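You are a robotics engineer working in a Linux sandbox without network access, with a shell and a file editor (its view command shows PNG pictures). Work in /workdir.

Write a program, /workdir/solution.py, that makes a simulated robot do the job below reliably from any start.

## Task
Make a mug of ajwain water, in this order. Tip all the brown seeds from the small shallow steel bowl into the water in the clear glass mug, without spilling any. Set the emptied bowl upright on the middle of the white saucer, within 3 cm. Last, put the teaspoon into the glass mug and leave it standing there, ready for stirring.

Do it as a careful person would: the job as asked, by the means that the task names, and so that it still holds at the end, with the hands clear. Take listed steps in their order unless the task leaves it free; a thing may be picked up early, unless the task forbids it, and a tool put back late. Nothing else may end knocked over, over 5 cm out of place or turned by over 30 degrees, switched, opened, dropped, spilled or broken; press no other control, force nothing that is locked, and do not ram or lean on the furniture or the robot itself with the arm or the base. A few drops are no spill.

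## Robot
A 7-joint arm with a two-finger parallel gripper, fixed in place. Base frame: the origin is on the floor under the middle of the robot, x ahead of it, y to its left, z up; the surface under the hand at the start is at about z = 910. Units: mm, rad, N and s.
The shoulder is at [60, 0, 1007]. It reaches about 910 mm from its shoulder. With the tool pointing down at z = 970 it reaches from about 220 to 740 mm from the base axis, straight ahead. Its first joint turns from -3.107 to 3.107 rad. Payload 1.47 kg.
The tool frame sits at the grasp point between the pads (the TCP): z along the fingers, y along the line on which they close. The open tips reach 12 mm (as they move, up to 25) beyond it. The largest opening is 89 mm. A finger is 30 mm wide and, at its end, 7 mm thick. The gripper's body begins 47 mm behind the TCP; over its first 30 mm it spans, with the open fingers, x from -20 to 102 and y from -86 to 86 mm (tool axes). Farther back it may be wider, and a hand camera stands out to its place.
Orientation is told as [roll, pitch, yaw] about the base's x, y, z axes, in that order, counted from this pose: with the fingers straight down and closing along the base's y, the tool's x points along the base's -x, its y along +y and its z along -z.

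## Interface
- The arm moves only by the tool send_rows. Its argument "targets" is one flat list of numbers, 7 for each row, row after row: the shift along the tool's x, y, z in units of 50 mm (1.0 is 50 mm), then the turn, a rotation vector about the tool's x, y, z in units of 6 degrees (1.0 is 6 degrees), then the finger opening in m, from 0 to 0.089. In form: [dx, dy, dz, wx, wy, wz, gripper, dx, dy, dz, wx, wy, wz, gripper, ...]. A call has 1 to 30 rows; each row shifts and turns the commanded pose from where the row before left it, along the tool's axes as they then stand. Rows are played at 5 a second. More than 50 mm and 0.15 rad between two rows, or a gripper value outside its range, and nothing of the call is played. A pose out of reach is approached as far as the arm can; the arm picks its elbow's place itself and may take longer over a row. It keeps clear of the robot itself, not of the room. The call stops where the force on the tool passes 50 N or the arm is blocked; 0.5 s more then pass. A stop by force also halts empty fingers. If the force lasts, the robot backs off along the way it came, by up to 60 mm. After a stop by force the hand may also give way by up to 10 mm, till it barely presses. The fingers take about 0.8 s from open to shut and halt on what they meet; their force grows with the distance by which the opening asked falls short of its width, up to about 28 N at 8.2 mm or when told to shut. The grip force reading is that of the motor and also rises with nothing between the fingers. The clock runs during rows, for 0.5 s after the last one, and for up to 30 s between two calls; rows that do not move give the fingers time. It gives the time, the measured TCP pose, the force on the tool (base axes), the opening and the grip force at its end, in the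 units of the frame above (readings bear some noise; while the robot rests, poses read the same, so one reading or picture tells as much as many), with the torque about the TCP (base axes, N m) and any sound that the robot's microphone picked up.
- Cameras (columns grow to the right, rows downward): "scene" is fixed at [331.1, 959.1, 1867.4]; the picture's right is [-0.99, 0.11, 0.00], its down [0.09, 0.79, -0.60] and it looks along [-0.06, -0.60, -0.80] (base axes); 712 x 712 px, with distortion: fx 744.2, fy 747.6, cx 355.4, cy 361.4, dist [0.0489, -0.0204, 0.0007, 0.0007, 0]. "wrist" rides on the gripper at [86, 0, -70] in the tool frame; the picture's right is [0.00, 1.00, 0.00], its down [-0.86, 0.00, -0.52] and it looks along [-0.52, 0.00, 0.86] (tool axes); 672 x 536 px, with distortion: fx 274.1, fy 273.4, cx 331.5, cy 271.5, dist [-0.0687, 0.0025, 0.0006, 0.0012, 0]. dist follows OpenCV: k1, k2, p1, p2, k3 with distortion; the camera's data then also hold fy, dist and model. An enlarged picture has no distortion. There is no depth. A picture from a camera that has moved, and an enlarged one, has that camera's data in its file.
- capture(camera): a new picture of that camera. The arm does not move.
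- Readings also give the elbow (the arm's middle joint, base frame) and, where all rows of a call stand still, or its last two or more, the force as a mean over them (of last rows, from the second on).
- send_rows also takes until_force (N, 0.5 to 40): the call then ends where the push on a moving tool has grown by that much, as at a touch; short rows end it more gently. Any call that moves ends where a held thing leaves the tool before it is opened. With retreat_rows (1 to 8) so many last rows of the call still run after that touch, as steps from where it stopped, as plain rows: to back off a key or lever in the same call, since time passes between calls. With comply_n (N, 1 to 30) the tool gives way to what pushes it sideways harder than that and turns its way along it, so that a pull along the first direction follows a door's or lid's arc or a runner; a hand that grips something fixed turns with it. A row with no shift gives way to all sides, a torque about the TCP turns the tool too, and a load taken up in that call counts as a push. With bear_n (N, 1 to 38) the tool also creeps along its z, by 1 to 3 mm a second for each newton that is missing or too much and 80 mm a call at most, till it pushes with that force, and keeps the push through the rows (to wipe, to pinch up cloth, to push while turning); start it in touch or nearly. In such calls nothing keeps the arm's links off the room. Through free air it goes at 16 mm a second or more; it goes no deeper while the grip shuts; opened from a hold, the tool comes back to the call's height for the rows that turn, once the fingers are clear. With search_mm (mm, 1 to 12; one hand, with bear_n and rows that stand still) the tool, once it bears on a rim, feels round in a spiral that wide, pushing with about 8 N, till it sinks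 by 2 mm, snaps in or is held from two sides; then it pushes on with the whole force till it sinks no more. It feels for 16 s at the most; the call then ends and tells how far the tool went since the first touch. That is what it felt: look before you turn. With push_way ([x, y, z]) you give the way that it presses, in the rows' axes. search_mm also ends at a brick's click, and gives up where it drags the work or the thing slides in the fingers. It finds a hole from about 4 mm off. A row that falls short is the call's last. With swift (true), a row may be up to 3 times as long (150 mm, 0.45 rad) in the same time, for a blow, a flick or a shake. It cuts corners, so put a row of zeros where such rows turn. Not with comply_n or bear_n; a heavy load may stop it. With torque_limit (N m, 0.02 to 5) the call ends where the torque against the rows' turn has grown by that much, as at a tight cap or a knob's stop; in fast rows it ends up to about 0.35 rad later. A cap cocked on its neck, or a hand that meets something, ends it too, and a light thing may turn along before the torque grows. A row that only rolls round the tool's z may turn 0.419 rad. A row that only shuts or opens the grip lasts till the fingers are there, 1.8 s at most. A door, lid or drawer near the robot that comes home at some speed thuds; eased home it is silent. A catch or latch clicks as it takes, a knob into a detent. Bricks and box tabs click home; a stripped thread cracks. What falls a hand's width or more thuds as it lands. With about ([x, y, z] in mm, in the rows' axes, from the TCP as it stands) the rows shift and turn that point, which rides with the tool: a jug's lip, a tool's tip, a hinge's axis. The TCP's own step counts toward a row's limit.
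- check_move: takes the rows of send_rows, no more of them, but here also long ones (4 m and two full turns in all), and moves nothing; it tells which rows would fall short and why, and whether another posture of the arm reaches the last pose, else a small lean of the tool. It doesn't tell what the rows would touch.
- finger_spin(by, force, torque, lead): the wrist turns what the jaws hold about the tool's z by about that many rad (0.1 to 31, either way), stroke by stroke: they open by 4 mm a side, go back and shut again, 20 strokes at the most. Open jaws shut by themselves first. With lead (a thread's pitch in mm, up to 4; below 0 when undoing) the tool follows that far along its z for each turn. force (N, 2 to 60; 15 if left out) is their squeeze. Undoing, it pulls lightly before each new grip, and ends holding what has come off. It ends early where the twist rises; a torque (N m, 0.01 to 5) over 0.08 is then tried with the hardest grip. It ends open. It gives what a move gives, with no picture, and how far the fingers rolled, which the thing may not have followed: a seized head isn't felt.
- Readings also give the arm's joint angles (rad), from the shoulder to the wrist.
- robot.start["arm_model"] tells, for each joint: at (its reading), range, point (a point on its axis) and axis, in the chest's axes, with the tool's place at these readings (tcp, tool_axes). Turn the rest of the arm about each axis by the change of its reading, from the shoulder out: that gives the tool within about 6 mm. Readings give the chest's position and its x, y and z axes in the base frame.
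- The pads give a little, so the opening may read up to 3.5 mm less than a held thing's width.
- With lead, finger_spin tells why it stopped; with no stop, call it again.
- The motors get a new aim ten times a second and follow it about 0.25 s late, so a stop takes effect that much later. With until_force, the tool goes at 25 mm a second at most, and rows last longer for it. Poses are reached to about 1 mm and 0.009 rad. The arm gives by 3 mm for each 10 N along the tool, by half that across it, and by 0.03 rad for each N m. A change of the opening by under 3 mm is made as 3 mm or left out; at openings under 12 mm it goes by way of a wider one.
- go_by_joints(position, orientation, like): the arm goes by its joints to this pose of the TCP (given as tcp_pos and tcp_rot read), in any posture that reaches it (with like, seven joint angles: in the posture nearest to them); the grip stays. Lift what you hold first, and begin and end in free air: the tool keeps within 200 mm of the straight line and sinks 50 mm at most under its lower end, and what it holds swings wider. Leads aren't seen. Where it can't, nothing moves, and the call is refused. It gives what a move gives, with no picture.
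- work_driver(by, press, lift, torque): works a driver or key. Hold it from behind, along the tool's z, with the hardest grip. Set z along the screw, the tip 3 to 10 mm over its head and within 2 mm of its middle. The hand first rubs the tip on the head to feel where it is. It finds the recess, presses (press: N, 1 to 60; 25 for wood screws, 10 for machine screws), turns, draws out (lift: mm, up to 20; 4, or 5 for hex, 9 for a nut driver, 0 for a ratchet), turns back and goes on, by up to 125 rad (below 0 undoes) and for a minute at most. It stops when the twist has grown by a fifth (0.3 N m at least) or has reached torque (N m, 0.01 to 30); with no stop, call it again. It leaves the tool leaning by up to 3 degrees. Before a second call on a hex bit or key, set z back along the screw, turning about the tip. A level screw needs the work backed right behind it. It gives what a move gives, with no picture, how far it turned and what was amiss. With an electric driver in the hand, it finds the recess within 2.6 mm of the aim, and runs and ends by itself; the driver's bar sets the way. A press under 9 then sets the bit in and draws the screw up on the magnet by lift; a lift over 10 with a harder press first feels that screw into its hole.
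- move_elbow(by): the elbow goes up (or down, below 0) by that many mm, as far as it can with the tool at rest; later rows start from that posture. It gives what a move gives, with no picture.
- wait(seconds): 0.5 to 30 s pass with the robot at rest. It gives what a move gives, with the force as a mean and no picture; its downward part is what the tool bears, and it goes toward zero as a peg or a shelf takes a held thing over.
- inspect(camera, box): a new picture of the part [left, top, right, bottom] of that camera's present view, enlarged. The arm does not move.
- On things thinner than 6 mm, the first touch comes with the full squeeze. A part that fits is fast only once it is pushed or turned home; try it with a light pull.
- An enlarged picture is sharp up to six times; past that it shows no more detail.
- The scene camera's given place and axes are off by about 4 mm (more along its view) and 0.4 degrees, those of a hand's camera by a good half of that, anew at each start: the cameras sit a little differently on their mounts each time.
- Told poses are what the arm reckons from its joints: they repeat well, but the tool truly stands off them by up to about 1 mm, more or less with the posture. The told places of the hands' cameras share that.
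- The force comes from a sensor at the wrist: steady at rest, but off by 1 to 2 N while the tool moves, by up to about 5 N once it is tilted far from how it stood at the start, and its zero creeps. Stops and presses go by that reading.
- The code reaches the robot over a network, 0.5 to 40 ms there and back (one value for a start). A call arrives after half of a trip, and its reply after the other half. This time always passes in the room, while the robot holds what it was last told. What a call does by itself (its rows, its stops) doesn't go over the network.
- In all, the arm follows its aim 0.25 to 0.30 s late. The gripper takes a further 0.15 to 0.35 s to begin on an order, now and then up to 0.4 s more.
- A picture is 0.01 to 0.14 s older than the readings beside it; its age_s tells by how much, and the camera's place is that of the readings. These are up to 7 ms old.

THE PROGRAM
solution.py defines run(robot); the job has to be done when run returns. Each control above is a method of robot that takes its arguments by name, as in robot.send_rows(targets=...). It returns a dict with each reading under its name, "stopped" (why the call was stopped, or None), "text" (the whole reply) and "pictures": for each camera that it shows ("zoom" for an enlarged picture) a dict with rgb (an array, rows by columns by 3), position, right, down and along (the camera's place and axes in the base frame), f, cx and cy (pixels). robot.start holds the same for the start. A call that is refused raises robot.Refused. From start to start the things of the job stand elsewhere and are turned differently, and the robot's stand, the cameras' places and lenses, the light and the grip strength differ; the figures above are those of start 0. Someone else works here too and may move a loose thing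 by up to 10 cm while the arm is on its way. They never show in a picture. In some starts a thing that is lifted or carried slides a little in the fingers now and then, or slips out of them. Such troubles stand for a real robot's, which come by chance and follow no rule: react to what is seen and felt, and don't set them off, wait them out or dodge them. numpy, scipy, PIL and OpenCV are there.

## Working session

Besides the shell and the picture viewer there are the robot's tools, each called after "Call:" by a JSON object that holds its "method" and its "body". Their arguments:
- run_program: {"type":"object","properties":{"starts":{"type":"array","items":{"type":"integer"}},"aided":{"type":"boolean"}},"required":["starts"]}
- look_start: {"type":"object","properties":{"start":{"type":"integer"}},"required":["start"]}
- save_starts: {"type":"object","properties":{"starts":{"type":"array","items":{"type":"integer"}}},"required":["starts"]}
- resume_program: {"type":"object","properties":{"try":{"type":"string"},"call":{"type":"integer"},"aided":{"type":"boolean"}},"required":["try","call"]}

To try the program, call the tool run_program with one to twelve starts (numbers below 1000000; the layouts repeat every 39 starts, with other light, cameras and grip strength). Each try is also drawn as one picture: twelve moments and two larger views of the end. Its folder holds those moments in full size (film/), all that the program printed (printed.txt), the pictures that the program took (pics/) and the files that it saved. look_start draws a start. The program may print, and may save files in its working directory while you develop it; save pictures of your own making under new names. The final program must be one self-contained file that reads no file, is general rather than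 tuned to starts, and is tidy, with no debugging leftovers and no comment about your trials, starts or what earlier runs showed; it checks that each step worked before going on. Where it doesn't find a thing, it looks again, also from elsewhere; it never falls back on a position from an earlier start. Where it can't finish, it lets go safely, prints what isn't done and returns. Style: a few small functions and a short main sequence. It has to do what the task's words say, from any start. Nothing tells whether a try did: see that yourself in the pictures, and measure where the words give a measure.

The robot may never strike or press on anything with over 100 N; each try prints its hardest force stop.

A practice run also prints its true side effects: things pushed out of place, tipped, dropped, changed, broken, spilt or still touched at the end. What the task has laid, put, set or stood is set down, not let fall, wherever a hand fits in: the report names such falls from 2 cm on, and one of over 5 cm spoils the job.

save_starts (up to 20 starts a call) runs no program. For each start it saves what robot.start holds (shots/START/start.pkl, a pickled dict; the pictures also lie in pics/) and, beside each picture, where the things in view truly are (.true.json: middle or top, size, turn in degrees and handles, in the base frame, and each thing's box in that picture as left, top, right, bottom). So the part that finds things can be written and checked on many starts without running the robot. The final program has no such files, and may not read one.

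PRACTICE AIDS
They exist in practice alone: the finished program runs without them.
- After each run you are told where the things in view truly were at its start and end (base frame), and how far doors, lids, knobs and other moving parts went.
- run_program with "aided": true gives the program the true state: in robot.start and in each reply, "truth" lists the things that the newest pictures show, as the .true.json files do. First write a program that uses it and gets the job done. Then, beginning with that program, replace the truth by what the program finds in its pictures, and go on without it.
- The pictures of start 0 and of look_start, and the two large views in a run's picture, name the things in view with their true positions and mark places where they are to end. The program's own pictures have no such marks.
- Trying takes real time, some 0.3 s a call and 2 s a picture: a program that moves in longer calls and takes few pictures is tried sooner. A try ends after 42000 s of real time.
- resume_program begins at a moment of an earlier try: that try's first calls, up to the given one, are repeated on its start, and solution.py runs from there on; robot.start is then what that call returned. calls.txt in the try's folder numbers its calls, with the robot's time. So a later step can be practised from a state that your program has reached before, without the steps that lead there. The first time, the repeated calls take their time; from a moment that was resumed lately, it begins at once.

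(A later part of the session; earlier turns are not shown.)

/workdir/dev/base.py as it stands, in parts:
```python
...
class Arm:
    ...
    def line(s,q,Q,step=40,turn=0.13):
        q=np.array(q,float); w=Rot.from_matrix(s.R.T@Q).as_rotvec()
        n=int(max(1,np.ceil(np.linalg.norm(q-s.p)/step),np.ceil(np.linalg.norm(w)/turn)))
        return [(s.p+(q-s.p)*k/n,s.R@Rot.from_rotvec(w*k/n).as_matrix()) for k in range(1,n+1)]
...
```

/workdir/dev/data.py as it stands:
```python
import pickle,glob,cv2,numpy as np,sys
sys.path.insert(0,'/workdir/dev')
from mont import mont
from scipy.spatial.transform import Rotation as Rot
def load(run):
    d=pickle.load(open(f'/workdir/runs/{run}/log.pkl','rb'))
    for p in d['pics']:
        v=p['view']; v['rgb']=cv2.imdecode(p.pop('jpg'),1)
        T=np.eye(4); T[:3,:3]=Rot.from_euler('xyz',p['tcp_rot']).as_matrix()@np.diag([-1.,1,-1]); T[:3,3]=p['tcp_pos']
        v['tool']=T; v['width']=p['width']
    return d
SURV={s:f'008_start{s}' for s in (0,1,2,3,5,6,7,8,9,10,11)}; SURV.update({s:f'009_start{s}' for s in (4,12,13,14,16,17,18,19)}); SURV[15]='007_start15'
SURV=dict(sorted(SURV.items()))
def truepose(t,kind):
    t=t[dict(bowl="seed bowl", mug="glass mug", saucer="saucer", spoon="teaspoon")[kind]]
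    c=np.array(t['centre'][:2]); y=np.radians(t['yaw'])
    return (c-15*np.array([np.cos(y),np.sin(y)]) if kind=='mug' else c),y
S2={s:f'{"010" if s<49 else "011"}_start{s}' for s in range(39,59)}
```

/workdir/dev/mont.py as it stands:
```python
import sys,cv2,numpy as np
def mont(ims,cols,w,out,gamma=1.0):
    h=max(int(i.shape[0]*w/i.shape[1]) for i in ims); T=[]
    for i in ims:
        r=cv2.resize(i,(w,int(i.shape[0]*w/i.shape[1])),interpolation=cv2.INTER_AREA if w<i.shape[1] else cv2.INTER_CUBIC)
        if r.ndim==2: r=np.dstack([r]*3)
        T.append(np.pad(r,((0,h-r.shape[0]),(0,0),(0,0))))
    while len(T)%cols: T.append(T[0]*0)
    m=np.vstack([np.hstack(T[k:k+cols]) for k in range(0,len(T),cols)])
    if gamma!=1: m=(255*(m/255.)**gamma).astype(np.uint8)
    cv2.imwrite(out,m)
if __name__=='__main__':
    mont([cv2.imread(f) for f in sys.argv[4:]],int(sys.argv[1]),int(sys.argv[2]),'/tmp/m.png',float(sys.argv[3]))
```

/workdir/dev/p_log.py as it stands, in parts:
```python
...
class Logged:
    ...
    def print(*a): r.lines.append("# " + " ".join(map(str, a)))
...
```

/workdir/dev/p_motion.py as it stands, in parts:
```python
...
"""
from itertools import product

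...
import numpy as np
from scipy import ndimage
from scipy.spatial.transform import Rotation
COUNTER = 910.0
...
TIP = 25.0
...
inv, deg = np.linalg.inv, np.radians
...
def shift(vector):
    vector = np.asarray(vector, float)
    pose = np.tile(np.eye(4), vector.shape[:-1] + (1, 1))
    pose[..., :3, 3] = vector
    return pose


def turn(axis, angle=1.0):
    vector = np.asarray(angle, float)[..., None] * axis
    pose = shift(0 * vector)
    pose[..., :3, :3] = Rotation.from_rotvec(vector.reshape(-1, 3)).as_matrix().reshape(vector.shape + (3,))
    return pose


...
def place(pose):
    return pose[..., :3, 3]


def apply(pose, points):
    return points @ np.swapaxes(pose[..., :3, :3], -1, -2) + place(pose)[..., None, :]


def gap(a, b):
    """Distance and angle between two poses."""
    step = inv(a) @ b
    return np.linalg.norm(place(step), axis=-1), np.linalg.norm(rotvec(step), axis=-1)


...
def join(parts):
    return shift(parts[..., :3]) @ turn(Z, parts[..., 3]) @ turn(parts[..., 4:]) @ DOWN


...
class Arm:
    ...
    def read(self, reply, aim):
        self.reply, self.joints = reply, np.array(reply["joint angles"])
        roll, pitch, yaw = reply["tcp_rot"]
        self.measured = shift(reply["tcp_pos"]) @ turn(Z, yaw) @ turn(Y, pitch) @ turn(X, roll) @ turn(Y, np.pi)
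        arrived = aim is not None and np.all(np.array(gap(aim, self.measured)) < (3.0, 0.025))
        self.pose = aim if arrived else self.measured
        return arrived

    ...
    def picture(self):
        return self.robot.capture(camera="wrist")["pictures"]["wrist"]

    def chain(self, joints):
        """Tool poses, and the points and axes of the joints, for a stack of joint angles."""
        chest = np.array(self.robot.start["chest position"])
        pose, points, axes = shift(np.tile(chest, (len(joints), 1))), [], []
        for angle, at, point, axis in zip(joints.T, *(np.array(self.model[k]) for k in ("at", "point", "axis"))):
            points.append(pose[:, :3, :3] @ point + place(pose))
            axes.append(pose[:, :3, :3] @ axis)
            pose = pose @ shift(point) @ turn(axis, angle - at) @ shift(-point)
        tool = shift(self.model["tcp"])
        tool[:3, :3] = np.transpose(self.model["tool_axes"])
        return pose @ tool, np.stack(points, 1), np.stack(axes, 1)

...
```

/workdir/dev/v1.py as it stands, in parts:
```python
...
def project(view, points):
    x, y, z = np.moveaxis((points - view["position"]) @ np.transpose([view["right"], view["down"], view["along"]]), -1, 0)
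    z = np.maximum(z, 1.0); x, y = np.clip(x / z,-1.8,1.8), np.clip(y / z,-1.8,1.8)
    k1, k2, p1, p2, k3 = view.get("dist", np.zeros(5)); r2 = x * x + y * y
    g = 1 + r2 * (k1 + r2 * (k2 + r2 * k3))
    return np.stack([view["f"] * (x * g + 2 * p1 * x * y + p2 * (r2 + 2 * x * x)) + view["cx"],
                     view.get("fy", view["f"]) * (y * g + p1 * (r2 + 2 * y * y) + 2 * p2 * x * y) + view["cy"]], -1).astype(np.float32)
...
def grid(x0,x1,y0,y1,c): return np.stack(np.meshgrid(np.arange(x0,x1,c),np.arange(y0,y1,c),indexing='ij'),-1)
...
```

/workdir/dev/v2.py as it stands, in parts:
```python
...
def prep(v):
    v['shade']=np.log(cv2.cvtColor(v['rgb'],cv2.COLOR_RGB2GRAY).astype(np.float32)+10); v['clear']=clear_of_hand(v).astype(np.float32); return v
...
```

```bash
cd /workdir; cat > /tmp/a.py <<'E'
import sys; sys.path.insert(0,'dev')
from v2 import *
out=[]
zs=lambda s:np.interp(s,[-74.5,-35,-20,18,30,74.5],[912,914.5,917,924,921,921])
for s in (0,1,2,5,6,7,8,10,11,15):
    d=load(SURV[s]); p=[p for p in d['pics'] if p['where']=='pick_spoon'][0]; v=prep(p['view']); c,y=truepose(p['truth'],'spoon')
    G=grid(-25,25,-90,90,.25)[...,::-1]; P=np.dstack([G,zs(G[...,0])]); P=apply(shift(np.r_[c,0])@turn(Z,y),P)
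    im=cv2.remap(v['rgb'],project(v,P),None,cv2.INTER_LINEAR)[...,::-1].copy()
    for k in range(-80,81,20): cv2.line(im,((k+90)*4,0),((k+90)*4,12),(0,255,255))
    for k in range(-20,21,10): cv2.line(im,(0,(k+25)*4),(12,(k+25)*4),(0,255,255))
    out.append(im)
mont(out,2,720,'/tmp/m.png',.7)
E
python3 /tmp/a.py
```

```text
(no output)
```

View /tmp/m.png

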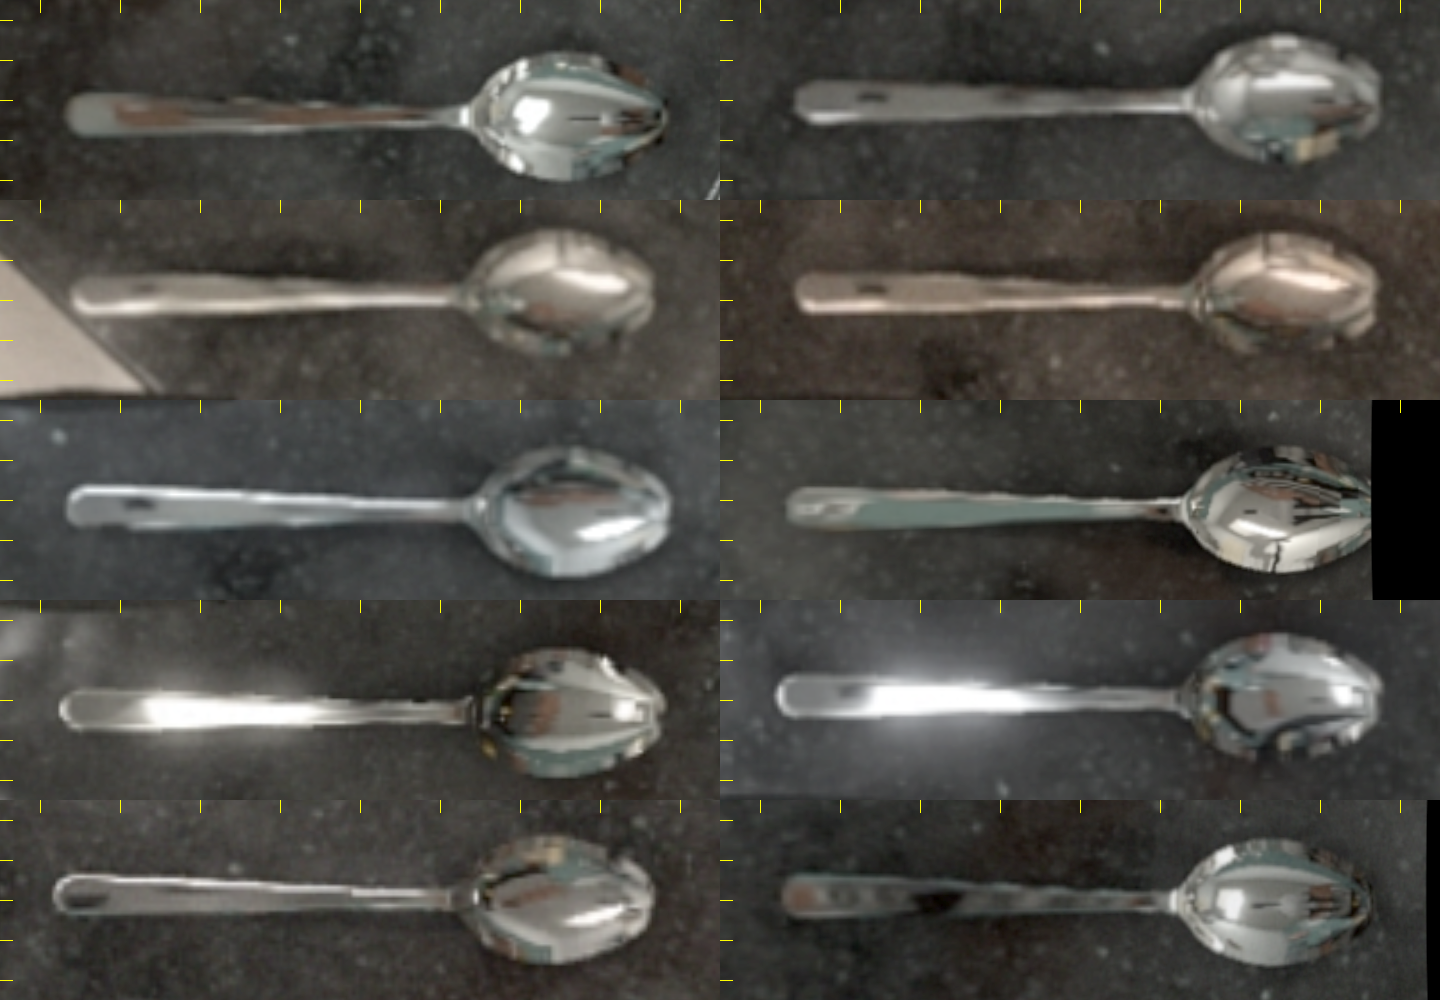

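```bash
cd /workdir; sed -i 's/^from scipy import ndimage$/from scipy import fft, ndimage/' dev/p_motion.py; cat > dev/p_vision.py <<'E'


# ---------------------------------------------------------------- seeing

def blur(image, sigma):
    return cv2.GaussianBlur(image, (0, 0), sigma)


def square(reach, cell):
    """A square grid of points about the origin of the xy plane."""
    steps = cell * np.arange(-int(reach / cell), int(reach / cell) + 1)
    return np.stack(np.meshgrid(steps, steps, [0.0], indexing="ij"), -1)[:, :, 0]


def oval(a, b):
    angle = np.linspace(0, 2 * np.pi, 400)
    return a * np.cos(angle) + 1j * b * np.sin(angle)


def stroke(*corners):
    return np.concatenate([np.linspace(a, b, 100, endpoint=False) for a, b in zip(corners, corners[1:])])


def disc(radius, height):
    return np.c_[oval(radius, radius).real, oval(radius, radius).imag, np.full(400, height)][::10]


# Each thing's frame lies on the counter under its middle; a spoon's x points to its tip.
# An outline is a list of (height, curve as complex numbers).
BOWL_RADIUS, BOWL_HEIGHT, MUG_HEIGHT, SPOON_HALF = 43.5, 38.5, 90.0, 74.5
HANDLE = stroke(22 + 2.7j, -70 + 5.5j, -SPOON_HALF, -70 - 5.5j, 22 - 2.7j)
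OUTLINES = {
    "bowl": [(BOWL_HEIGHT, oval(BOWL_RADIUS, BOWL_RADIUS))],
    "mug": [(MUG_HEIGHT, oval(37, 37)), (10, oval(38, 38))],
    "saucer": [(20, oval(74.5, 74.5))],
    "spoon": [(6, HANDLE), (11, 50 + oval(24.5, 16))],
}


class View:
    """A picture of the wrist camera, with the mask of what the hand and its load leave clear."""

    def __init__(self, picture, tool, width, load=None):
        self.camera, self.tool, self.colour = picture, tool, picture["rgb"].astype(np.float32)
        self.shade = np.log(self.colour.mean(axis=2) + 10)
        self.clear = np.ones_like(self.shade)
        half = width / 2
        tip = TIP - 13 * (half / 44.5) ** 3
        finger = [(half - 2, tip + 3), (half + 10, tip + 3), (half + 18, tip - 35), (half - 2, tip - 40)]
        knuckle = [(half - 2, tip - 35), (half + 20, tip - 35), (half + 52, -50), (0, -50)]
        solids = [[(x, side * y, z) for x in (-deep, deep) for y, z in part]
                  for side in (-1, 1) for deep, part in ((18, finger), (14, knuckle))]
        solids += [list(product((-20, 24), (-62, 62), (-44, -90)))] + ([] if load is None else [load])
        for solid in solids:
            corners = self.pixels(apply(tool, np.array(solid, float))).astype(np.int32)
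            cv2.fillConvexPoly(self.clear, cv2.convexHull(corners), 0)

    def pixels(self, points):
        camera = self.camera
        local = (points - camera["position"]) @ np.transpose([camera["right"], camera["down"], camera["along"]])
        x, y = (np.clip(local[..., k] / np.maximum(local[..., 2], 1), -1.8, 1.8).astype(np.float32) for k in (0, 1))
        (k1, k2, p1, p2, k3), r2 = map(float, camera["dist"]), x * x + y * y
        gain = 1 + r2 * (k1 + r2 * (k2 + r2 * k3))
        column = float(camera["f"]) * (x * gain + 2 * p1 * x * y + p2 * (r2 + 2 * x * x)) + float(camera["cx"])
        row = float(camera["fy"]) * (y * gain + p1 * (r2 + 2 * y * y) + 2 * p2 * x * y) + float(camera["cy"])
        return np.stack([column, row], -1)

    def sample(self, points, *images):
        pixels = self.pixels(points)
        return [cv2.remap(image, pixels, None, cv2.INTER_LINEAR) for image in images]


def edge_field(views, points):
    """On a grid of points: the views' mean edge direction (as a doubled angle), and whether any view sees there."""
    total, count = 0, 0
    for view in views:
        shade, clear = view.sample(points, view.shade, view.clear)
        clear = cv2.erode(clear, np.ones((5, 5)))
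        dx, dy = cv2.Sobel(shade, -1, 0, 1), cv2.Sobel(shade, -1, 1, 0)
        direction = blur(dx * dx - dy * dy, 0.8) + 1j * blur(2 * dx * dy, 0.8)
        total, count = total + clear * direction / (blur(dx * dx + dy * dy, 0.8) + FLOOR), count + clear
    least = min(len(views), 2)
    return total / np.maximum(count, least), np.minimum(count / least, 1)
FLOOR=0.01
SEEN=0.6

def match(views, outline, frame, reach, cell=1.0, headings=(0.0,)):
    """The best fit of an outline, shifted and turned in the frame's xy plane: its score (up to 1) and its pose."""
    margin = int(max(np.abs(curve).max() for _, curve in outline) / cell) + 2
    grid = square(reach + margin * cell, cell)
    size, inner = (fft.next_fast_len(len(grid)),) * 2, np.s_[margin:len(grid) - margin, margin:len(grid) - margin]
    fields = [fft.fft2(edge_field(views, apply(frame, grid + height * Z)), size) for height, _ in outline]
    best = (0.0, frame)
    for heading in headings:
        scores = []
        for field, (_, curve) in zip(fields, outline):
            curve = curve * np.exp(1j * heading) / cell
            step, kernels = np.gradient(curve), np.zeros((2,) + size, np.complex64)
            cells = -np.rint(curve.real).astype(int), -np.rint(curve.imag).astype(int)
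            np.add.at(kernels[0], cells, -np.conj(step) ** 2 / np.abs(step) / np.abs(step).sum())
            np.add.at(kernels[1], cells, np.abs(step) / np.abs(step).sum())
            fit, seen = fft.ifft2(field * fft.fft2(kernels)).real
            scores.append(fit[inner] / np.maximum(seen[inner], SEEN))
        score = COMBINE(scores)
        if score.max() > best[0]:
            best = (score.max(), frame @ shift(grid[inner].reshape(-1, 3)[score.argmax()]) @ turn(Z, heading))
        match.last = score, apply(frame, grid[inner])
    return best
COMBINE=lambda s: np.prod(np.maximum(s, 0), axis=0) ** (1 / len(s))
E
cat > dev/ev.py <<'E'
import sys,time; sys.path.insert(0,'/workdir/dev')
from data import *
import types
P=types.ModuleType('P')
exec(''.join(open('/workdir/dev/'+f).read() for f in (sys.modules['__main__'].__dict__.get('PARTS') or ('p_motion.py','p_vision.py'))),P.__dict__)
globals().update({k:v for k,v in P.__dict__.items() if not k.startswith('__')})
np.set_printoptions(precision=2,suppress=True,linewidth=220)
def mkview(p,load=None): v=p['view']; return View(v,v['tool'],v['width'],load)
def tpose(t,kind):
    c,y=truepose(t,kind); return shift(np.r_[c,910])@turn(Z,y if kind=='spoon' else 0.)
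def other(c,r=30):
    S,G=match.last; S=np.where(np.linalg.norm(G[...,:2]-c[:2],axis=-1)>r,S,0); i=S.argmax(); return S.max(),G.reshape(-1,3)[i]
E
cat > /tmp/a.py <<'E'
import sys; sys.path.insert(0,'dev')
from ev import *
for s in S2:
    d=load(S2[s]); Ps=[p for p in d['pics'] if 'survey' in p['where']]; V=[mkview(p) for p in Ps]; t=Ps[-1]['truth']; o=f'{s}'
    for kind in OUTLINES:
        t0=time.time(); T=tpose(t,kind)
        sc,pose=match(V,OUTLINES[kind],shift([350,200,910]),650,2.,deg(np.arange(0,360,5)) if kind=='spoon' else (0.,))
        e,a=gap(T,pose); o+=f" | {kind} {sc:.2f} e={e:.0f}"+(f" a={np.degrees(a):.0f} {time.time()-t0:.0f}s" if kind=='spoon' else f" next {other(place(T))[0]:.2f}")
    print(o,flush=True)
E
python3 /tmp/a.py
```

```text
39 | bowl 0.88 e=1 next 0.50 | mug 0.64 e=1 next 0.37 | saucer 0.98 e=1 next 0.46 | spoon 0.60 e=1 a=2 4s
40 | bowl 0.93 e=2 next 0.57 | mug 0.68 e=1 next 0.42 | saucer 0.99 e=2 next 0.49 | spoon 0.79 e=2 a=0 3s
41 | bowl 0.92 e=1 next 0.54 | mug 0.58 e=2 next 0.46 | saucer 0.99 e=4 next 0.51 | spoon 0.80 e=2 a=2 3s
42 | bowl 0.87 e=4 next 0.48 | mug 0.51 e=2 next 0.39 | saucer 0.98 e=1 next 0.48 | spoon 0.67 e=7 a=2 3s
43 | bowl 0.94 e=4 next 0.46 | mug 0.58 e=3 next 0.43 | saucer 0.99 e=4 next 0.47 | spoon 0.73 e=4 a=1 4s
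44 | bowl 0.87 e=4 next 0.56 | mug 0.56 e=3 next 0.43 | saucer 0.96 e=5 next 0.48 | spoon 0.66 e=7 a=3 4s
45 | bowl 0.94 e=3 next 0.56 | mug 0.65 e=1 next 0.39 | saucer 0.98 e=3 next 0.52 | spoon 0.71 e=5 a=2 3s
46 | bowl 0.94 e=3 next 0.55 | mug 0.70 e=2 next 0.41 | saucer 0.97 e=3 next 0.51 | spoon 0.72 e=4 a=5 3s
47 | bowl 0.93 e=4 next 0.56 | mug 0.60 e=1 next 0.42 | saucer 0.99 e=2 next 0.49 | spoon 0.73 e=2 a=0 3s
48 | bowl 0.94 e=4 next 0.52 | mug 0.50 e=4 next 0.44 | saucer 0.99 e=4 next 0.55 | spoon 0.71 e=8 a=4 3s
49 | bowl 0.90 e=4 next 0.48 | mug 0.64 e=3 next 0.37 | saucer 0.96 e=4 next 0.50 | spoon 0.63 e=9 a=2 3s
50 | bowl 0.91 e=2 next 0.58 | mug 0.59 e=3 next 0.41 | saucer 0.96 e=2 next 0.54 | spoon 0.73 e=4 a=4 3s
51 | bowl 0.94 e=1 next 0.49 | mug 0.47 e=3 next 0.44 | saucer 0.98 e=2 next 0.43 | spoon 0.76 e=1 a=1 3s
52 | bowl 0.93 e=2 next 0.55 | mug 0.56 e=2 next 0.37 | saucer 0.97 e=4 next 0.46 | spoon 0.78 e=4 a=2 3s
53 | bowl 0.94 e=1 next 0.53 | mug 0.54 e=3 next 0.43 | saucer 0.97 e=5 next 0.50 | spoon 0.75 e=4 a=3 2s
54 | bowl 0.94 e=3 next 0.57 | mug 0.65 e=3 next 0.51 | saucer 0.98 e=4 next 0.55 | spoon 0.69 e=3 a=1 3s
55 | bowl 0.95 e=5 next 0.54 | mug 0.50 e=6 next 0.45 | saucer 0.99 e=5 next 0.50 | spoon 0.69 e=3 a=3 3s
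56 | bowl 0.96 e=1 next 0.52 | mug 0.51 e=1 next 0.41 | saucer 0.97 e=4 next 0.47 | spoon 0.78 e=4 a=1 3s
57 | bowl 0.94 e=2 next 0.51 | mug 0.64 e=0 next 0.41 | saucer 0.98 e=3 next 0.49 | spoon 0.80 e=2 a=0 3s
58 | bowl 0.93 e=1 next 0.48 | mug 0.49 e=5 next 0.44 | saucer 0.98 e=1 next 0.50 | spoon 0.73 e=4 a=1 3s
```

```bash
cd /workdir; cat > /tmp/a.py <<'E'
import sys; sys.path.insert(0,'dev')
from ev import *
import pickle
R={}
for s in S2:
    d=load(S2[s]); Ps=[p for p in d['pics'] if 'survey' in p['where']]; V=[mkview(p) for p in Ps]; t=Ps[-1]['truth']; T=tpose(t,'mug')
    L={}
    for h,r in ((90,37),(10,38),(2,36),(46,36),(50,36),(54,36),(58,36),(62,36),(66,36)):
        match(V,[(h,oval(r,r))],shift([350,200,910]),650,2.); L[h]=match.last[0].astype(np.float16)
    G=match.last[1]
    # body brightness: darkest and mean over the views at mid height
    A=[];M=[]
    for v in V:
        a,m=v.sample(G+35*Z,v.shade,v.clear); A.append(blur(a,8)); M.append(blur(m,8)>.9)
    A=np.ma.array(A,mask=~np.array(M)); base=np.ma.median(A[:,::10,::10]); L['lo']=(A.min(0)-base).filled(0).astype(np.float16); L['hi']=(A.max(0)-base).filled(0).astype(np.float16)
    R[s]=(L,place(T))
pickle.dump((R,G.astype(np.float32)),open('/tmp/mug.pkl','wb'))
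E
python3 /tmp/a.py; cat > /tmp/b.py <<'E'
import pickle,numpy as np
np.set_printoptions(precision=2,suppress=True,linewidth=220)
R,G=pickle.load(open('/tmp/mug.pkl','rb'))
F={'gm2':lambda L,w:(L[90]*L[10])**.5,'gm3':lambda L,w:(L[90]*L[10]*w)**(1/3),'gm3f':lambda L,w:(L[90]*L[10]*L[54])**(1/3),'min':lambda L,w:np.minimum(L[90],1.4*L[10]),
 'milk':lambda L,w:(L[90]*L[10])**.5*np.clip(.5+L['lo']*2,.5,1),'milk3':lambda L,w:(L[90]*L[10]*w)**(1/3)*np.clip(.5+L['lo']*2,.5,1)}
res={k:[] for k in F}
for s,(L,c) in R.items():
    L={k:v.astype(np.float32) for k,v in L.items()}; w=np.max([L[h] for h in (46,50,54,58,62,66)],0); near=np.linalg.norm(G-c,axis=-1)<30
    for k,f in F.items():
        S=f(L,w); i,j=np.argmax(S*near),np.argmax(S*~near); res[k].append((S.flat[i],S.flat[j]))
        if k=='gm2':
            v=lambda i:np.array([L[90].flat[i],L[10].flat[i],w.flat[i],L['lo'].flat[i],L['hi'].flat[i]])
            print(s,v(i),(46,50,54,58,62,66)[np.argmax([L[h].flat[i] for h in (46,50,54,58,62,66)])],v(j),G.reshape(-1,3)[j][:2])
for k,r in res.items(): r=np.array(r); print(k,r[:,0].min(),r[:,1].max(),np.sort(r[:,0]/r[:,1])[:5])
E
python3 /tmp/b.py
```

```text
39 [0.66 0.61 0.5  0.28 0.5 ] 54 [ 0.7   0.2   0.   -0.13  0.41] [266. 762.]
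40 [0.72 0.63 0.55 0.34 0.46] 54 [ 0.8   0.21  0.   -0.44 -0.17] [710. 248.]
41 [0.57 0.6  0.43 0.24 0.56] 58 [ 0.68  0.31  0.   -0.33 -0.28] [228. 724.]
42 [0.62 0.42 0.34 0.06 0.52] 54 [0.27 0.57 0.53 0.21 0.4 ] [342. 190.]
43 [0.6  0.56 0.4  0.27 0.49] 54 [ 0.77  0.24  0.   -0.41 -0.25] [156. 720.]
44 [0.61 0.5  0.38 0.22 0.54] 58 [ 0.74  0.26  0.01 -0.31 -0.1 ] [224. 722.]
45 [0.66 0.64 0.51 0.29 0.56] 54 [ 0.77  0.2   0.   -0.59 -0.09] [222. 650.]
46 [0.74 0.66 0.57 0.34 0.47] 58 [ 0.74  0.23  0.04 -0.42 -0.16] [228. 722.]
47 [0.7  0.51 0.6  0.28 0.53] 54 [ 0.7   0.25  0.07 -0.35 -0.17] [222. 722.]
48 [0.58 0.44 0.34 0.33 0.52] 58 [0.3  0.65 0.59 0.25 0.59] [364. 202.]
49 [0.66 0.62 0.55 0.36 0.54] 58 [ 0.67  0.21  0.03 -0.36 -0.15] [226. 726.]
50 [0.64 0.54 0.55 0.25 0.58] 54 [ 0.78  0.22  0.   -0.41 -0.02] [716. 246.]
51 [0.55 0.4  0.37 0.41 0.49] 54 [ 0.74  0.26  0.   -0.41 -0.27] [232. 722.]
52 [0.58 0.54 0.37 0.26 0.43] 54 [ 0.79  0.18  0.   -0.63 -0.12] [ 628. -330.]
53 [0.62 0.47 0.45 0.24 0.4 ] 54 [ 0.82  0.22  0.   -0.53 -0.3 ] [302. 728.]
54 [0.72 0.58 0.53 0.28 0.53] 58 [ 0.76  0.34  0.   -0.39 -0.18] [192. 764.]
55 [0.62 0.4  0.38 0.39 0.53] 58 [ 0.76  0.26  0.   -0.07  0.18] [260. 762.]
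56 [0.6  0.44 0.4  0.16 0.45] 54 [0.28 0.6  0.62 0.06 0.49] [458. -50.]
57 [0.74 0.56 0.49 0.42 0.57] 50 [ 0.71  0.23  0.03 -0.55 -0.06] [228. 656.]
58 [0.56 0.42 0.43 0.29 0.47] 54 [0.3  0.64 0.58 0.27 0.52] [322. 294.]
gm2 0.4662365 0.5103732 [1.06 1.11 1.12 1.14 1.24]
gm3 0.43340373 0.4838437 [0.92 0.97 0.98 0.99 1.04]
gm3f 0.43340373 0.47227854 [0.95 1.01 1.02 1.03 1.08]
min 0.55029297 0.4809082 [1.3  1.36 1.42 1.43 1.44]
milk 0.46528366 0.43930933 [1.11 1.14 1.23 1.25 1.4 ]
milk3 0.43340373 0.4838437 [0.92 0.97 0.98 1.1  1.19]
```

```bash
cd /workdir; cat > dev/p_map.py <<'E'


# ---------------------------------------------------------------- clutter

AREA, REACH, CELL = shift([300, 200, COUNTER]), 800, 8.0
FLOOR_PLAN = apply(AREA, square(REACH, CELL))
LEVELS = np.arange(0, 400, CELL)


def bare_counter(views, cell):
    """For each view, the cells in which it shows the same grain on the counter as another view does."""
    points, grains = apply(AREA, square(REACH, cell)), []
    for view in views:
        shade, clear = view.sample(points, view.shade, view.clear)
        grain = blur(shade, 1) - blur(shade, 3)
        grains.append(cv2.erode(clear, np.ones((7, 7))) * grain / np.sqrt(blur(grain * grain, 2) + 1e-5))
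    likeness = np.zeros((len(views),) + points.shape[:2], np.float32)
    for a, b in combinations(range(len(views)), 2):
        if np.linalg.norm(np.subtract(views[a].camera["position"], views[b].camera["position"])) < 330:
            likeness[[a, b]] = np.maximum(likeness[[a, b]], blur(grains[a] * grains[b], 5))
    bare_counter.last = likeness
    return [cv2.morphologyEx(np.uint8(like > LIKE), cv2.MORPH_OPEN, np.ones((9, 9))) for like in likeness]
LIKE=0.45

def clutter_heights(views, cell=2.0):
    """Over each cell of the floor plan, the lowest height through which some view saw bare counter."""
    bare, heights = bare_counter(views, cell), np.full(FLOOR_PLAN.shape[:2], LEVELS[-1])
    for (view, seen), level in product(zip(views, bare), LEVELS):
        eye = np.array(view.camera["position"])
        behind = eye + (FLOOR_PLAN - eye) * (eye[2] - COUNTER) / (eye[2] - COUNTER - level)
        cells = ((behind - place(AREA) + REACH) / cell)[..., [1, 0]].astype(np.float32)
        heights[(cv2.remap(seen, cells, None, cv2.INTER_NEAREST) > 0) & (heights > level)] = level
    beyond_edge = np.zeros(heights.shape, bool)
    for share in np.linspace(0, 1, 60):
        cells = ((share * FLOOR_PLAN - place(AREA) + REACH) / CELL)[..., [1, 0]].astype(np.float32)
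        beyond_edge |= cv2.remap(np.uint8(heights == 0), cells, None, cv2.INTER_NEAREST) > 0
    return heights * beyond_edge
E
sed -i 's/^from itertools import product$/from itertools import combinations, product/' dev/p_motion.py
cat > /tmp/a.py <<'E'
PARTS=('p_motion.py','p_vision.py','p_map.py')
import sys; sys.path.insert(0,'dev')
from ev import *
out=[]
for s in map(int,sys.argv[1:]):
    d=load(S2[s]); Ps=[p for p in d['pics'] if 'survey' in p['where']]; V=[mkview(p) for p in Ps]; t=Ps[-1]['truth']
    t0=time.time(); H=clutter_heights(V); print(time.time()-t0)
    out.append(cv2.applyColorMap((np.clip(bare_counter.last.max(0),0,1)*255).astype(np.uint8),cv2.COLORMAP_JET))
    im=cv2.resize(cv2.applyColorMap((H/400*255).astype(np.uint8),cv2.COLORMAP_JET),(801,801),interpolation=0)
    for x in d['all'].values():
        if 'size' in x: cv2.circle(im,tuple(int(a) for a in (np.array(x['centre'][:2])-[300,200]+800)[::-1]/2),int(x['size'][1]/4),(255,255,255))
    out.append(im)
mont([o[50:750,100:] for o in out],4,470,'/tmp/m.png')
E
python3 /tmp/a.py 42 55 52 47
```

```text
0.9544847011566162
0.8819210529327393
0.8609938621520996
0.8279283046722412
```

View /tmp/m.png

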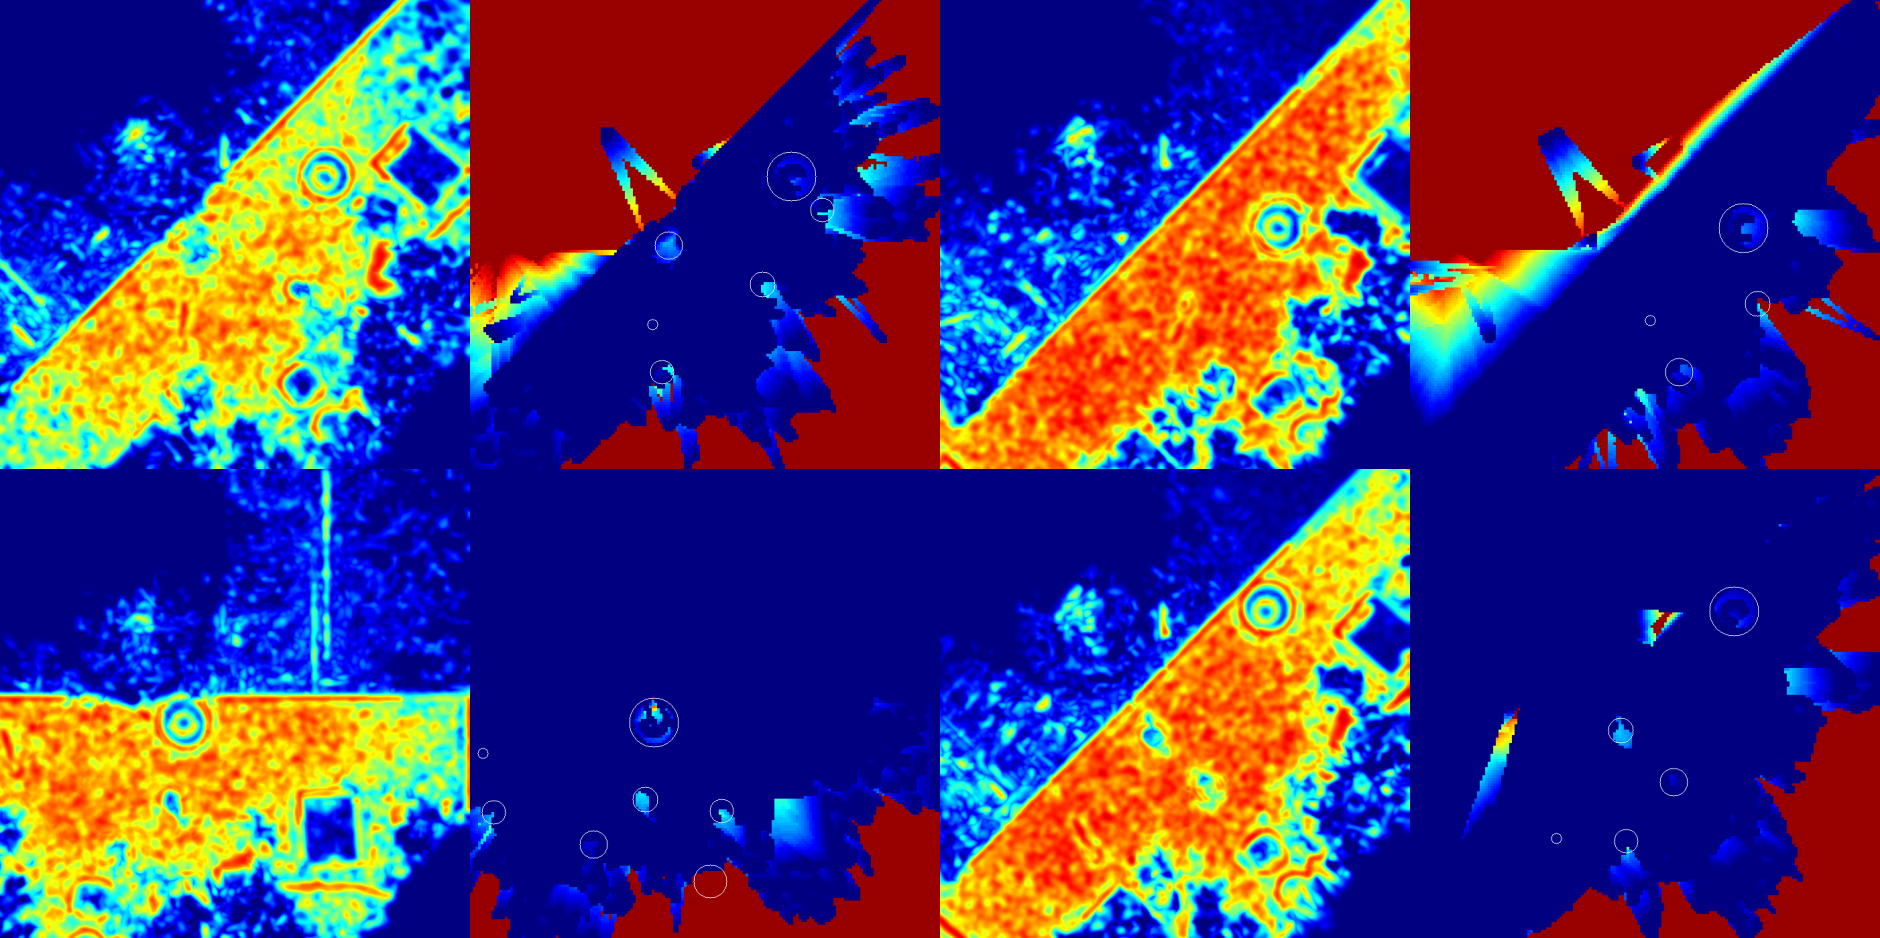

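```bash
cd /workdir; cat > dev/kitchen.py <<'E'
# true clutter (development only), in the base frame of layout 3, carried to other layouts by the two tumblers
import numpy as np,pickle,os
TA,TB=np.array([226.,651]),np.array([711.,174])
CYL=[('tumA',226,651,37,93),('tumB',711,174,37,93),('kettle',565,687,66,200),('khandle',631,599,12,185),('grinder',397,776,78,120),('gjar',397,776,48,270),('gh',330,800,12,235),('jar',840,306,26,93),('bottle',538,893,39,263),('strainer',855,188,32,47)]
def kitchen(s):
    a,b=pickle.load(open('/workdir/dev/tumblers.pkl','rb'))[s%39]; c=lambda p:p[0]+1j*p[1]
    rot=(c(b)-c(a))/(c(TB)-c(TA)); rot/=abs(rot)
    return [(n,(lambda q:np.array([q.real,q.imag]))((x+1j*y-c(TA+TB)/2)*rot+(c(a)+c(b))/2),r,h) for n,x,y,r,h in CYL]
E
cat > /tmp/a.py <<'E'
import sys; sys.path.insert(0,'dev')
from ev import *
R={};C={}
for s in S2:
    d=load(S2[s]); Ps=[p for p in d['pics'] if 'survey' in p['where']]; V=[mkview(p) for p in Ps]; t=Ps[-1]['truth']
    match(V,[(93,oval(37,37))],shift([350,200,910]),650,2.); S,G=match.last; S=S*(np.linalg.norm(G-place(tpose(t,'mug')),axis=-1)>30)
    m=(S==ndimage.maximum_filter(S,31)); i=np.argsort(-S[m])[:3]; p=G[m][i][:2,:2]; p=p[np.argsort(-p[:,1])]; R[s%39]=p; print(s,S[m][i],p.ravel(),round(np.linalg.norm(p[0]-p[1])))
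pickle.dump(R,open('dev/tumblers.pkl','wb'))
E
python3 /tmp/a.py
```

```text
39 [0.81 0.77 0.46] [260. 758. 744. 282.] 679
40 [0.82 0.7  0.49] [226. 722. 708. 246.] 677
41 [0.81 0.76 0.45] [224. 724. 710. 246.] 682
42 [0.8  0.74 0.43] [228. 652. 714. 172.] 683
43 [0.87 0.85 0.62] [158. 724. 642. 242.] 683
44 [0.82 0.77 0.54] [222. 720. 706. 246.] 677
45 [0.8  0.79 0.48] [226. 650. 712. 174.] 680
46 [0.83 0.79 0.49] [226. 718. 708. 242.] 677
47 [0.82 0.74 0.49] [226. 720. 708. 244.] 677
48 [0.75 0.74 0.41] [266. 694. 752. 212.] 684
49 [0.79 0.72 0.43] [228. 726. 716. 244.] 686
50 [0.79 0.72 0.46] [226. 726. 714. 246.] 685
51 [0.81 0.75 0.48] [230. 720. 708. 242.] 676
52 [0.85 0.85 0.45] [ 622.  348.  626. -332.] 680
53 [0.84 0.78 0.45] [298. 726. 782. 246.] 682
54 [0.79 0.77 0.63] [192. 760. 676. 282.] 680
55 [0.83 0.8  0.48] [258. 760. 744. 284.] 680
56 [0.86 0.86 0.54] [ 620.  350.  626. -328.] 678
57 [0.81 0.8  0.43] [222. 650. 710. 174.] 682
58 [0.76 0.73 0.45] [260. 756. 742. 282.] 676
```

```bash
cd /workdir; cat > dev/p_map.py <<'E'


# ---------------------------------------------------------------- clutter

AREA, REACH, CELL = shift([300, 200, COUNTER]), 800, 8.0
FLOOR_PLAN = apply(AREA, square(REACH, CELL))
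LEVELS = np.arange(0, 400, CELL)


def bare_counter(views, cell):
    """For each view, the cells in which it shows the grain that the other views agree on for the counter."""
    points, grains = apply(AREA, square(REACH, cell)), []
    for view in views:
        shade, clear = view.sample(points, view.shade, view.clear)
        grain = blur(shade, S1) - blur(shade, S2_)
        grains.append(cv2.erode(clear, np.ones((7, 7))) * grain / np.sqrt(blur(grain * grain, 2) + 1e-5))
    total, bare = sum(grains), []
    bare_counter.last = []
    for grain in grains:
        others = total - grain
        likeness = blur(grain * others, WIN) / np.sqrt(blur(others * others, WIN) + 0.5)
        bare_counter.last.append(likeness)
        bare.append(cv2.morphologyEx(np.uint8(likeness > LIKE), cv2.MORPH_OPEN, np.ones((OP, OP))))
    return bare
LIKE,WIN,OP,S1,S2_,NEED=0.5,5,15,1,3,1

def clutter_heights(views, cell=2.0):
    """Over each cell of the floor plan, the lowest height through which some view saw bare counter."""
    votes = np.zeros(FLOOR_PLAN.shape[:2] + LEVELS.shape, np.uint8)
    for view, bare in zip(views, bare_counter(views, cell)):
        eye = np.array(view.camera["position"])
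        for number, level in enumerate(LEVELS):
            behind = eye + (FLOOR_PLAN - eye) * (eye[2] - COUNTER) / (eye[2] - COUNTER - level)
            cells = ((behind - place(AREA) + REACH) / cell)[..., [1, 0]].astype(np.float32)
            votes[..., number] += cv2.remap(bare, cells, None, cv2.INTER_NEAREST)
    heights = np.where(votes >= NEED, LEVELS, LEVELS[-1]).min(axis=-1)
    patches, _ = ndimage.label(heights == 0)
    counter = np.uint8(patches == np.bincount(patches[patches > 0]).argmax())
    beyond_edge = np.zeros(heights.shape, bool)
    for share in np.linspace(0, 1, 60):
        cells = ((share * FLOOR_PLAN - place(AREA) + REACH) / CELL)[..., [1, 0]].astype(np.float32)
        beyond_edge |= cv2.remap(counter, cells, None, cv2.INTER_NEAREST) > 0
    return heights * beyond_edge
E
cat > dev/evmap.py <<'E'
PARTS=('p_motion.py','p_vision.py','p_map.py')
import sys; sys.path.insert(0,'dev')
from ev import *
from kitchen import kitchen
def stick(H,s):
    occ=LEVELS<H[...,None]; D=ndimage.distance_transform_edt(~occ)*CELL; o=[]
    for n,c,r,h in kitchen(s):
        p=np.concatenate([disc(r,z) for z in (h,h*.7)])+np.r_[c,0]; p[:,:2]-=FLOOR_PLAN[0,0,:2]
        o.append(ndimage.map_coordinates(D,(p/CELL).T,order=1,mode='nearest').max())
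    return np.array(o)
if __name__=='__main__':
  D={}
  for s in (42,55,52,47,39,48,51,57):
    d=load(S2[s]); D[s]=[mkview(p) for p in d['pics'] if 'survey' in p['where']]
  np.set_printoptions(precision=0)
  print([k[0] for k in kitchen(42)])
  for par in eval(sys.argv[1]):
    P.LIKE,P.WIN,P.OP,P.S1,P.S2_,P.NEED=par; A=[];F=[];out=[]
    for s,V in D.items():
        H=clutter_heights(V); A.append(stick(H,s)); K=kitchen(s); a,b=K[0][1],K[1][1]; u=(b-a)/np.linalg.norm(b-a); n=np.array([u[1],-u[0]]); q=FLOOR_PLAN[...,:2]-a
        m=(q@u>-250)&(q@u<880)&(q@n>50)&(q@n<450); F.append((H[m]>60).mean()*100)
        im=cv2.resize(cv2.applyColorMap((H/400*255).astype(np.uint8),cv2.COLORMAP_JET),(801,801),interpolation=0)
        for _,c,r,h in K: cv2.circle(im,tuple(int(a) for a in (c-[300,200]+800)[::-1]/2),int(r/2),(255,255,255))
        out.append(im[50:750,100:])
    print(par,np.max(A,0),np.mean(A,0),np.round(F),flush=True)
  mont(out,4,470,'/tmp/m.png')
E
python3 dev/evmap.py "[(.5,5,15,1,3,1),(.5,5,9,1,3,2),(.4,5,15,.7,2,1),(.4,7,15,1,3,2),(.6,5,9,1,3,1),(.5,5,15,1,3,2)]"
```

```text
['tumA', 'tumB', 'kettle', 'khandle', 'grinder', 'gjar', 'gh', 'jar', 'bottle', 'strainer']
(0.5, 5, 15, 1, 3, 1) [52. 42. 16. 49. 56. 28. 12. 30.  0.  0.] [29. 32.  3. 25. 52. 25.  2. 23.  0.  0.] [1. 1. 1. 1. 5. 2. 4. 3.]
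(0.5, 5, 9, 1, 3, 2) [44. 42. 14. 44. 55. 28.  0. 29.  0.  8.] [25. 29.  3. 23. 46. 19.  0. 21.  0.  1.] [2. 0. 1. 2. 4. 3. 4. 3.]
(0.4, 5, 15, 0.7, 2, 1) [45. 33. 15. 52. 57. 28. 12. 27.  0.  6.] [29. 28.  4. 25. 47. 19.  2. 19.  0.  1.] [6. 2. 1. 2. 5. 3. 5. 3.]
(0.4, 7, 15, 1, 3, 2) [52. 59. 20. 45. 62. 33.  1. 32.  0.  5.] [32. 39.  6. 29. 52. 24.  0. 27.  0.  1.] [1. 0. 0. 1. 3. 1. 2. 2.]
(0.6, 5, 9, 1, 3, 1) [40. 33.  5. 44. 55. 28.  4. 27.  0.  0.] [22. 26.  1. 22. 47. 19.  1. 19.  0.  0.] [4. 1. 1. 2. 6. 3. 6. 4.]
(0.5, 5, 15, 1, 3, 2) [44. 41.  7. 34. 55. 28.  0. 27.  0.  0.] [24. 29.  2. 13. 45. 18.  0. 14.  0.  0.] [4. 2. 1. 2. 7. 4. 7. 4.]
```

View /tmp/m.png

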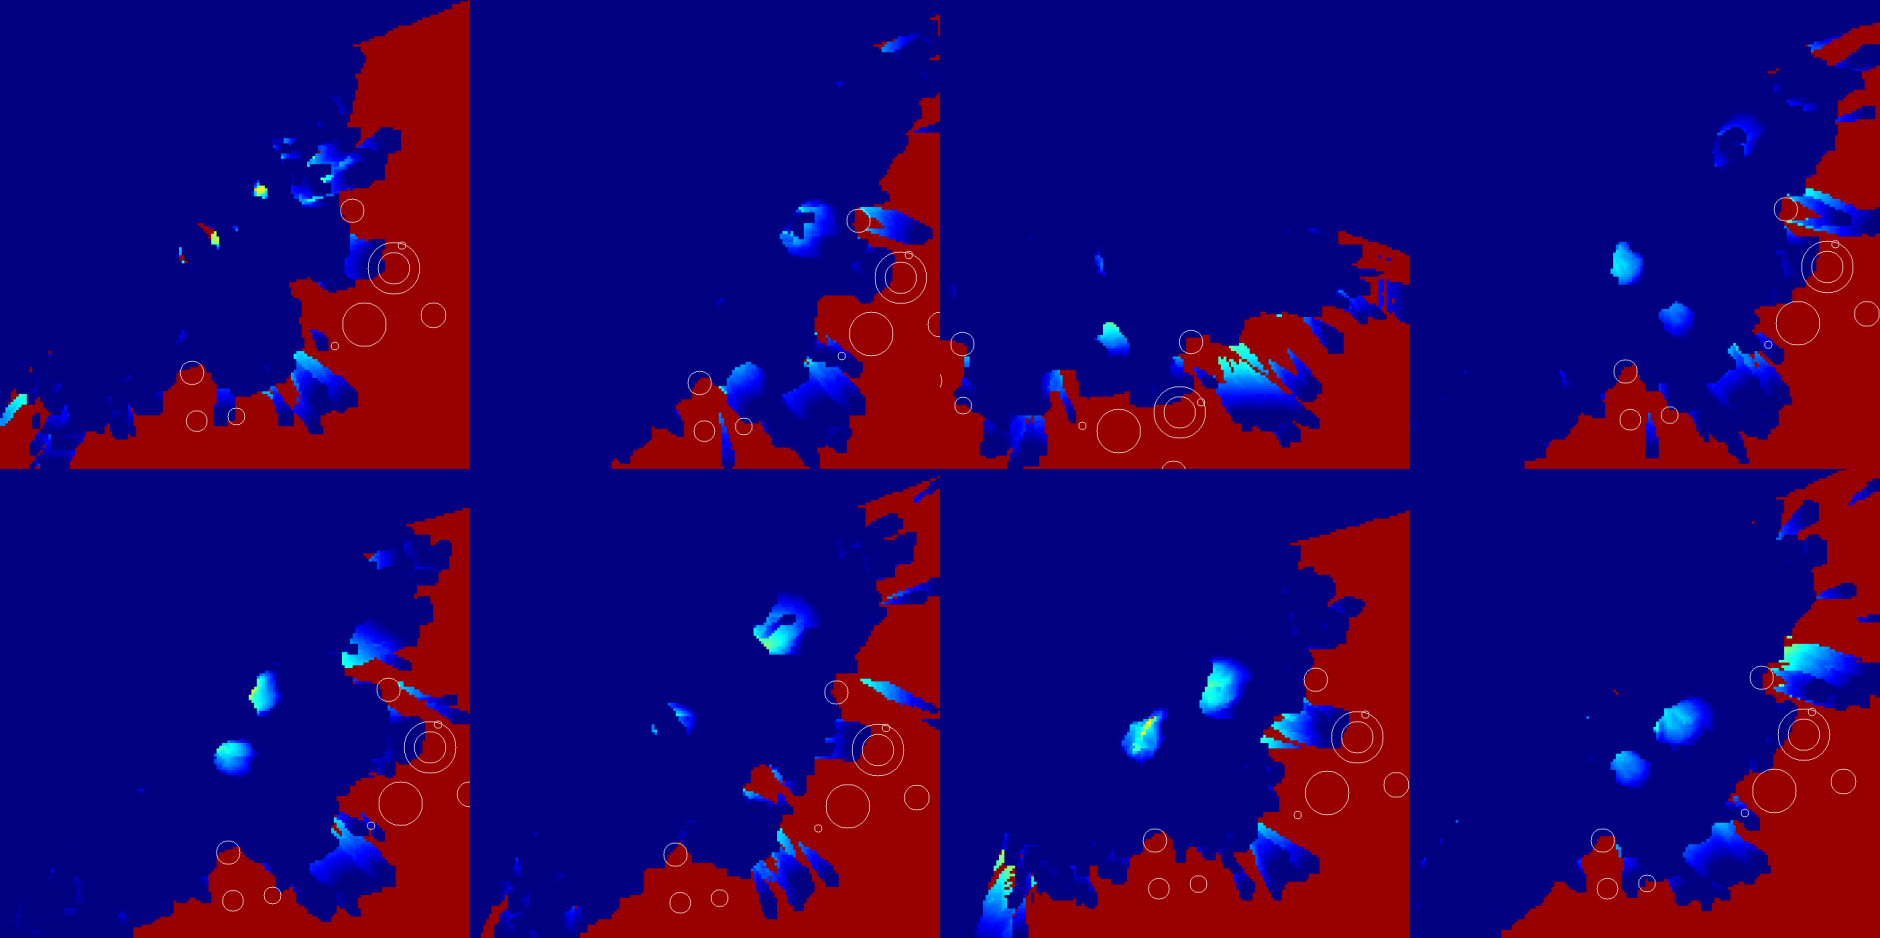

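```bash
cd /workdir; cat > dev/sweep.py <<'E'
PARTS=('p_motion.py','p_vision.py','p_map.py')
import sys; sys.path.insert(0,'dev')
from ev import *
from kitchen import kitchen
LV=np.r_[np.arange(0,300,6.)]
def sweep(V,cell=3.):
    pts=apply(shift([350,250,910]),square(660,cell)); S=[];N=[]
    for v in V:
        g=blur(v.shade,1)-blur(v.shade,3); v.grain=cv2.erode(v.clear,np.ones((7,7)))*g/np.sqrt(blur(g*g,3)+1e-4)
    for l in LV:
        tot=0;sq=0;n=0
        for v in V:
            g,c=v.sample(pts+l*Z,v.grain,v.clear); tot=tot+g; sq=sq+g*g; n=n+c
        S.append(blur(tot*tot-sq,3)); N.append(blur(n*(n-1),3))
    return np.array(S,np.float16),np.array(N,np.float16)
if __name__=='__main__':
  for s in (42,55,52,47,39,48,51,57):
    d=load(S2[s]); V=[mkview(p) for p in d['pics'] if 'survey' in p['where']]; t0=time.time(); pickle.dump(sweep(V),open(f'/tmp/sw{s}.pkl','wb')); print(time.time()-t0)
E
python3 dev/sweep.py; cat > /tmp/a.py <<'E'
import sys; sys.path.insert(0,'dev')
from sweep import *
out=[]
for s in (42,55,52,47):
    S,N=[a.astype(np.float32) for a in pickle.load(open(f'/tmp/sw{s}.pkl','rb'))]; C=S/(N+6); H=LV[C.argmax(0)]; c=C.max(0)
    a=cv2.applyColorMap((np.clip(c/.7,0,1)*255).astype(np.uint8),cv2.COLORMAP_JET); im=cv2.applyColorMap((H/300*255).astype(np.uint8),cv2.COLORMAP_JET); im[c<.25]=0
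    for _,c,r,h in kitchen(s): cv2.circle(im,tuple(int(a) for a in (c-[350,250]+660)[::-1]/3),int(r/3),(255,255,255))
    out+=[a,im]
mont(out,4,470,'/tmp/m.png')
E
python3 /tmp/a.py
```

```text
4.0407445430755615
3.6282095909118652
3.4592792987823486
3.383608102798462
3.143876075744629
3.1489524841308594
3.1611099243164062
3.3123950958251953
```

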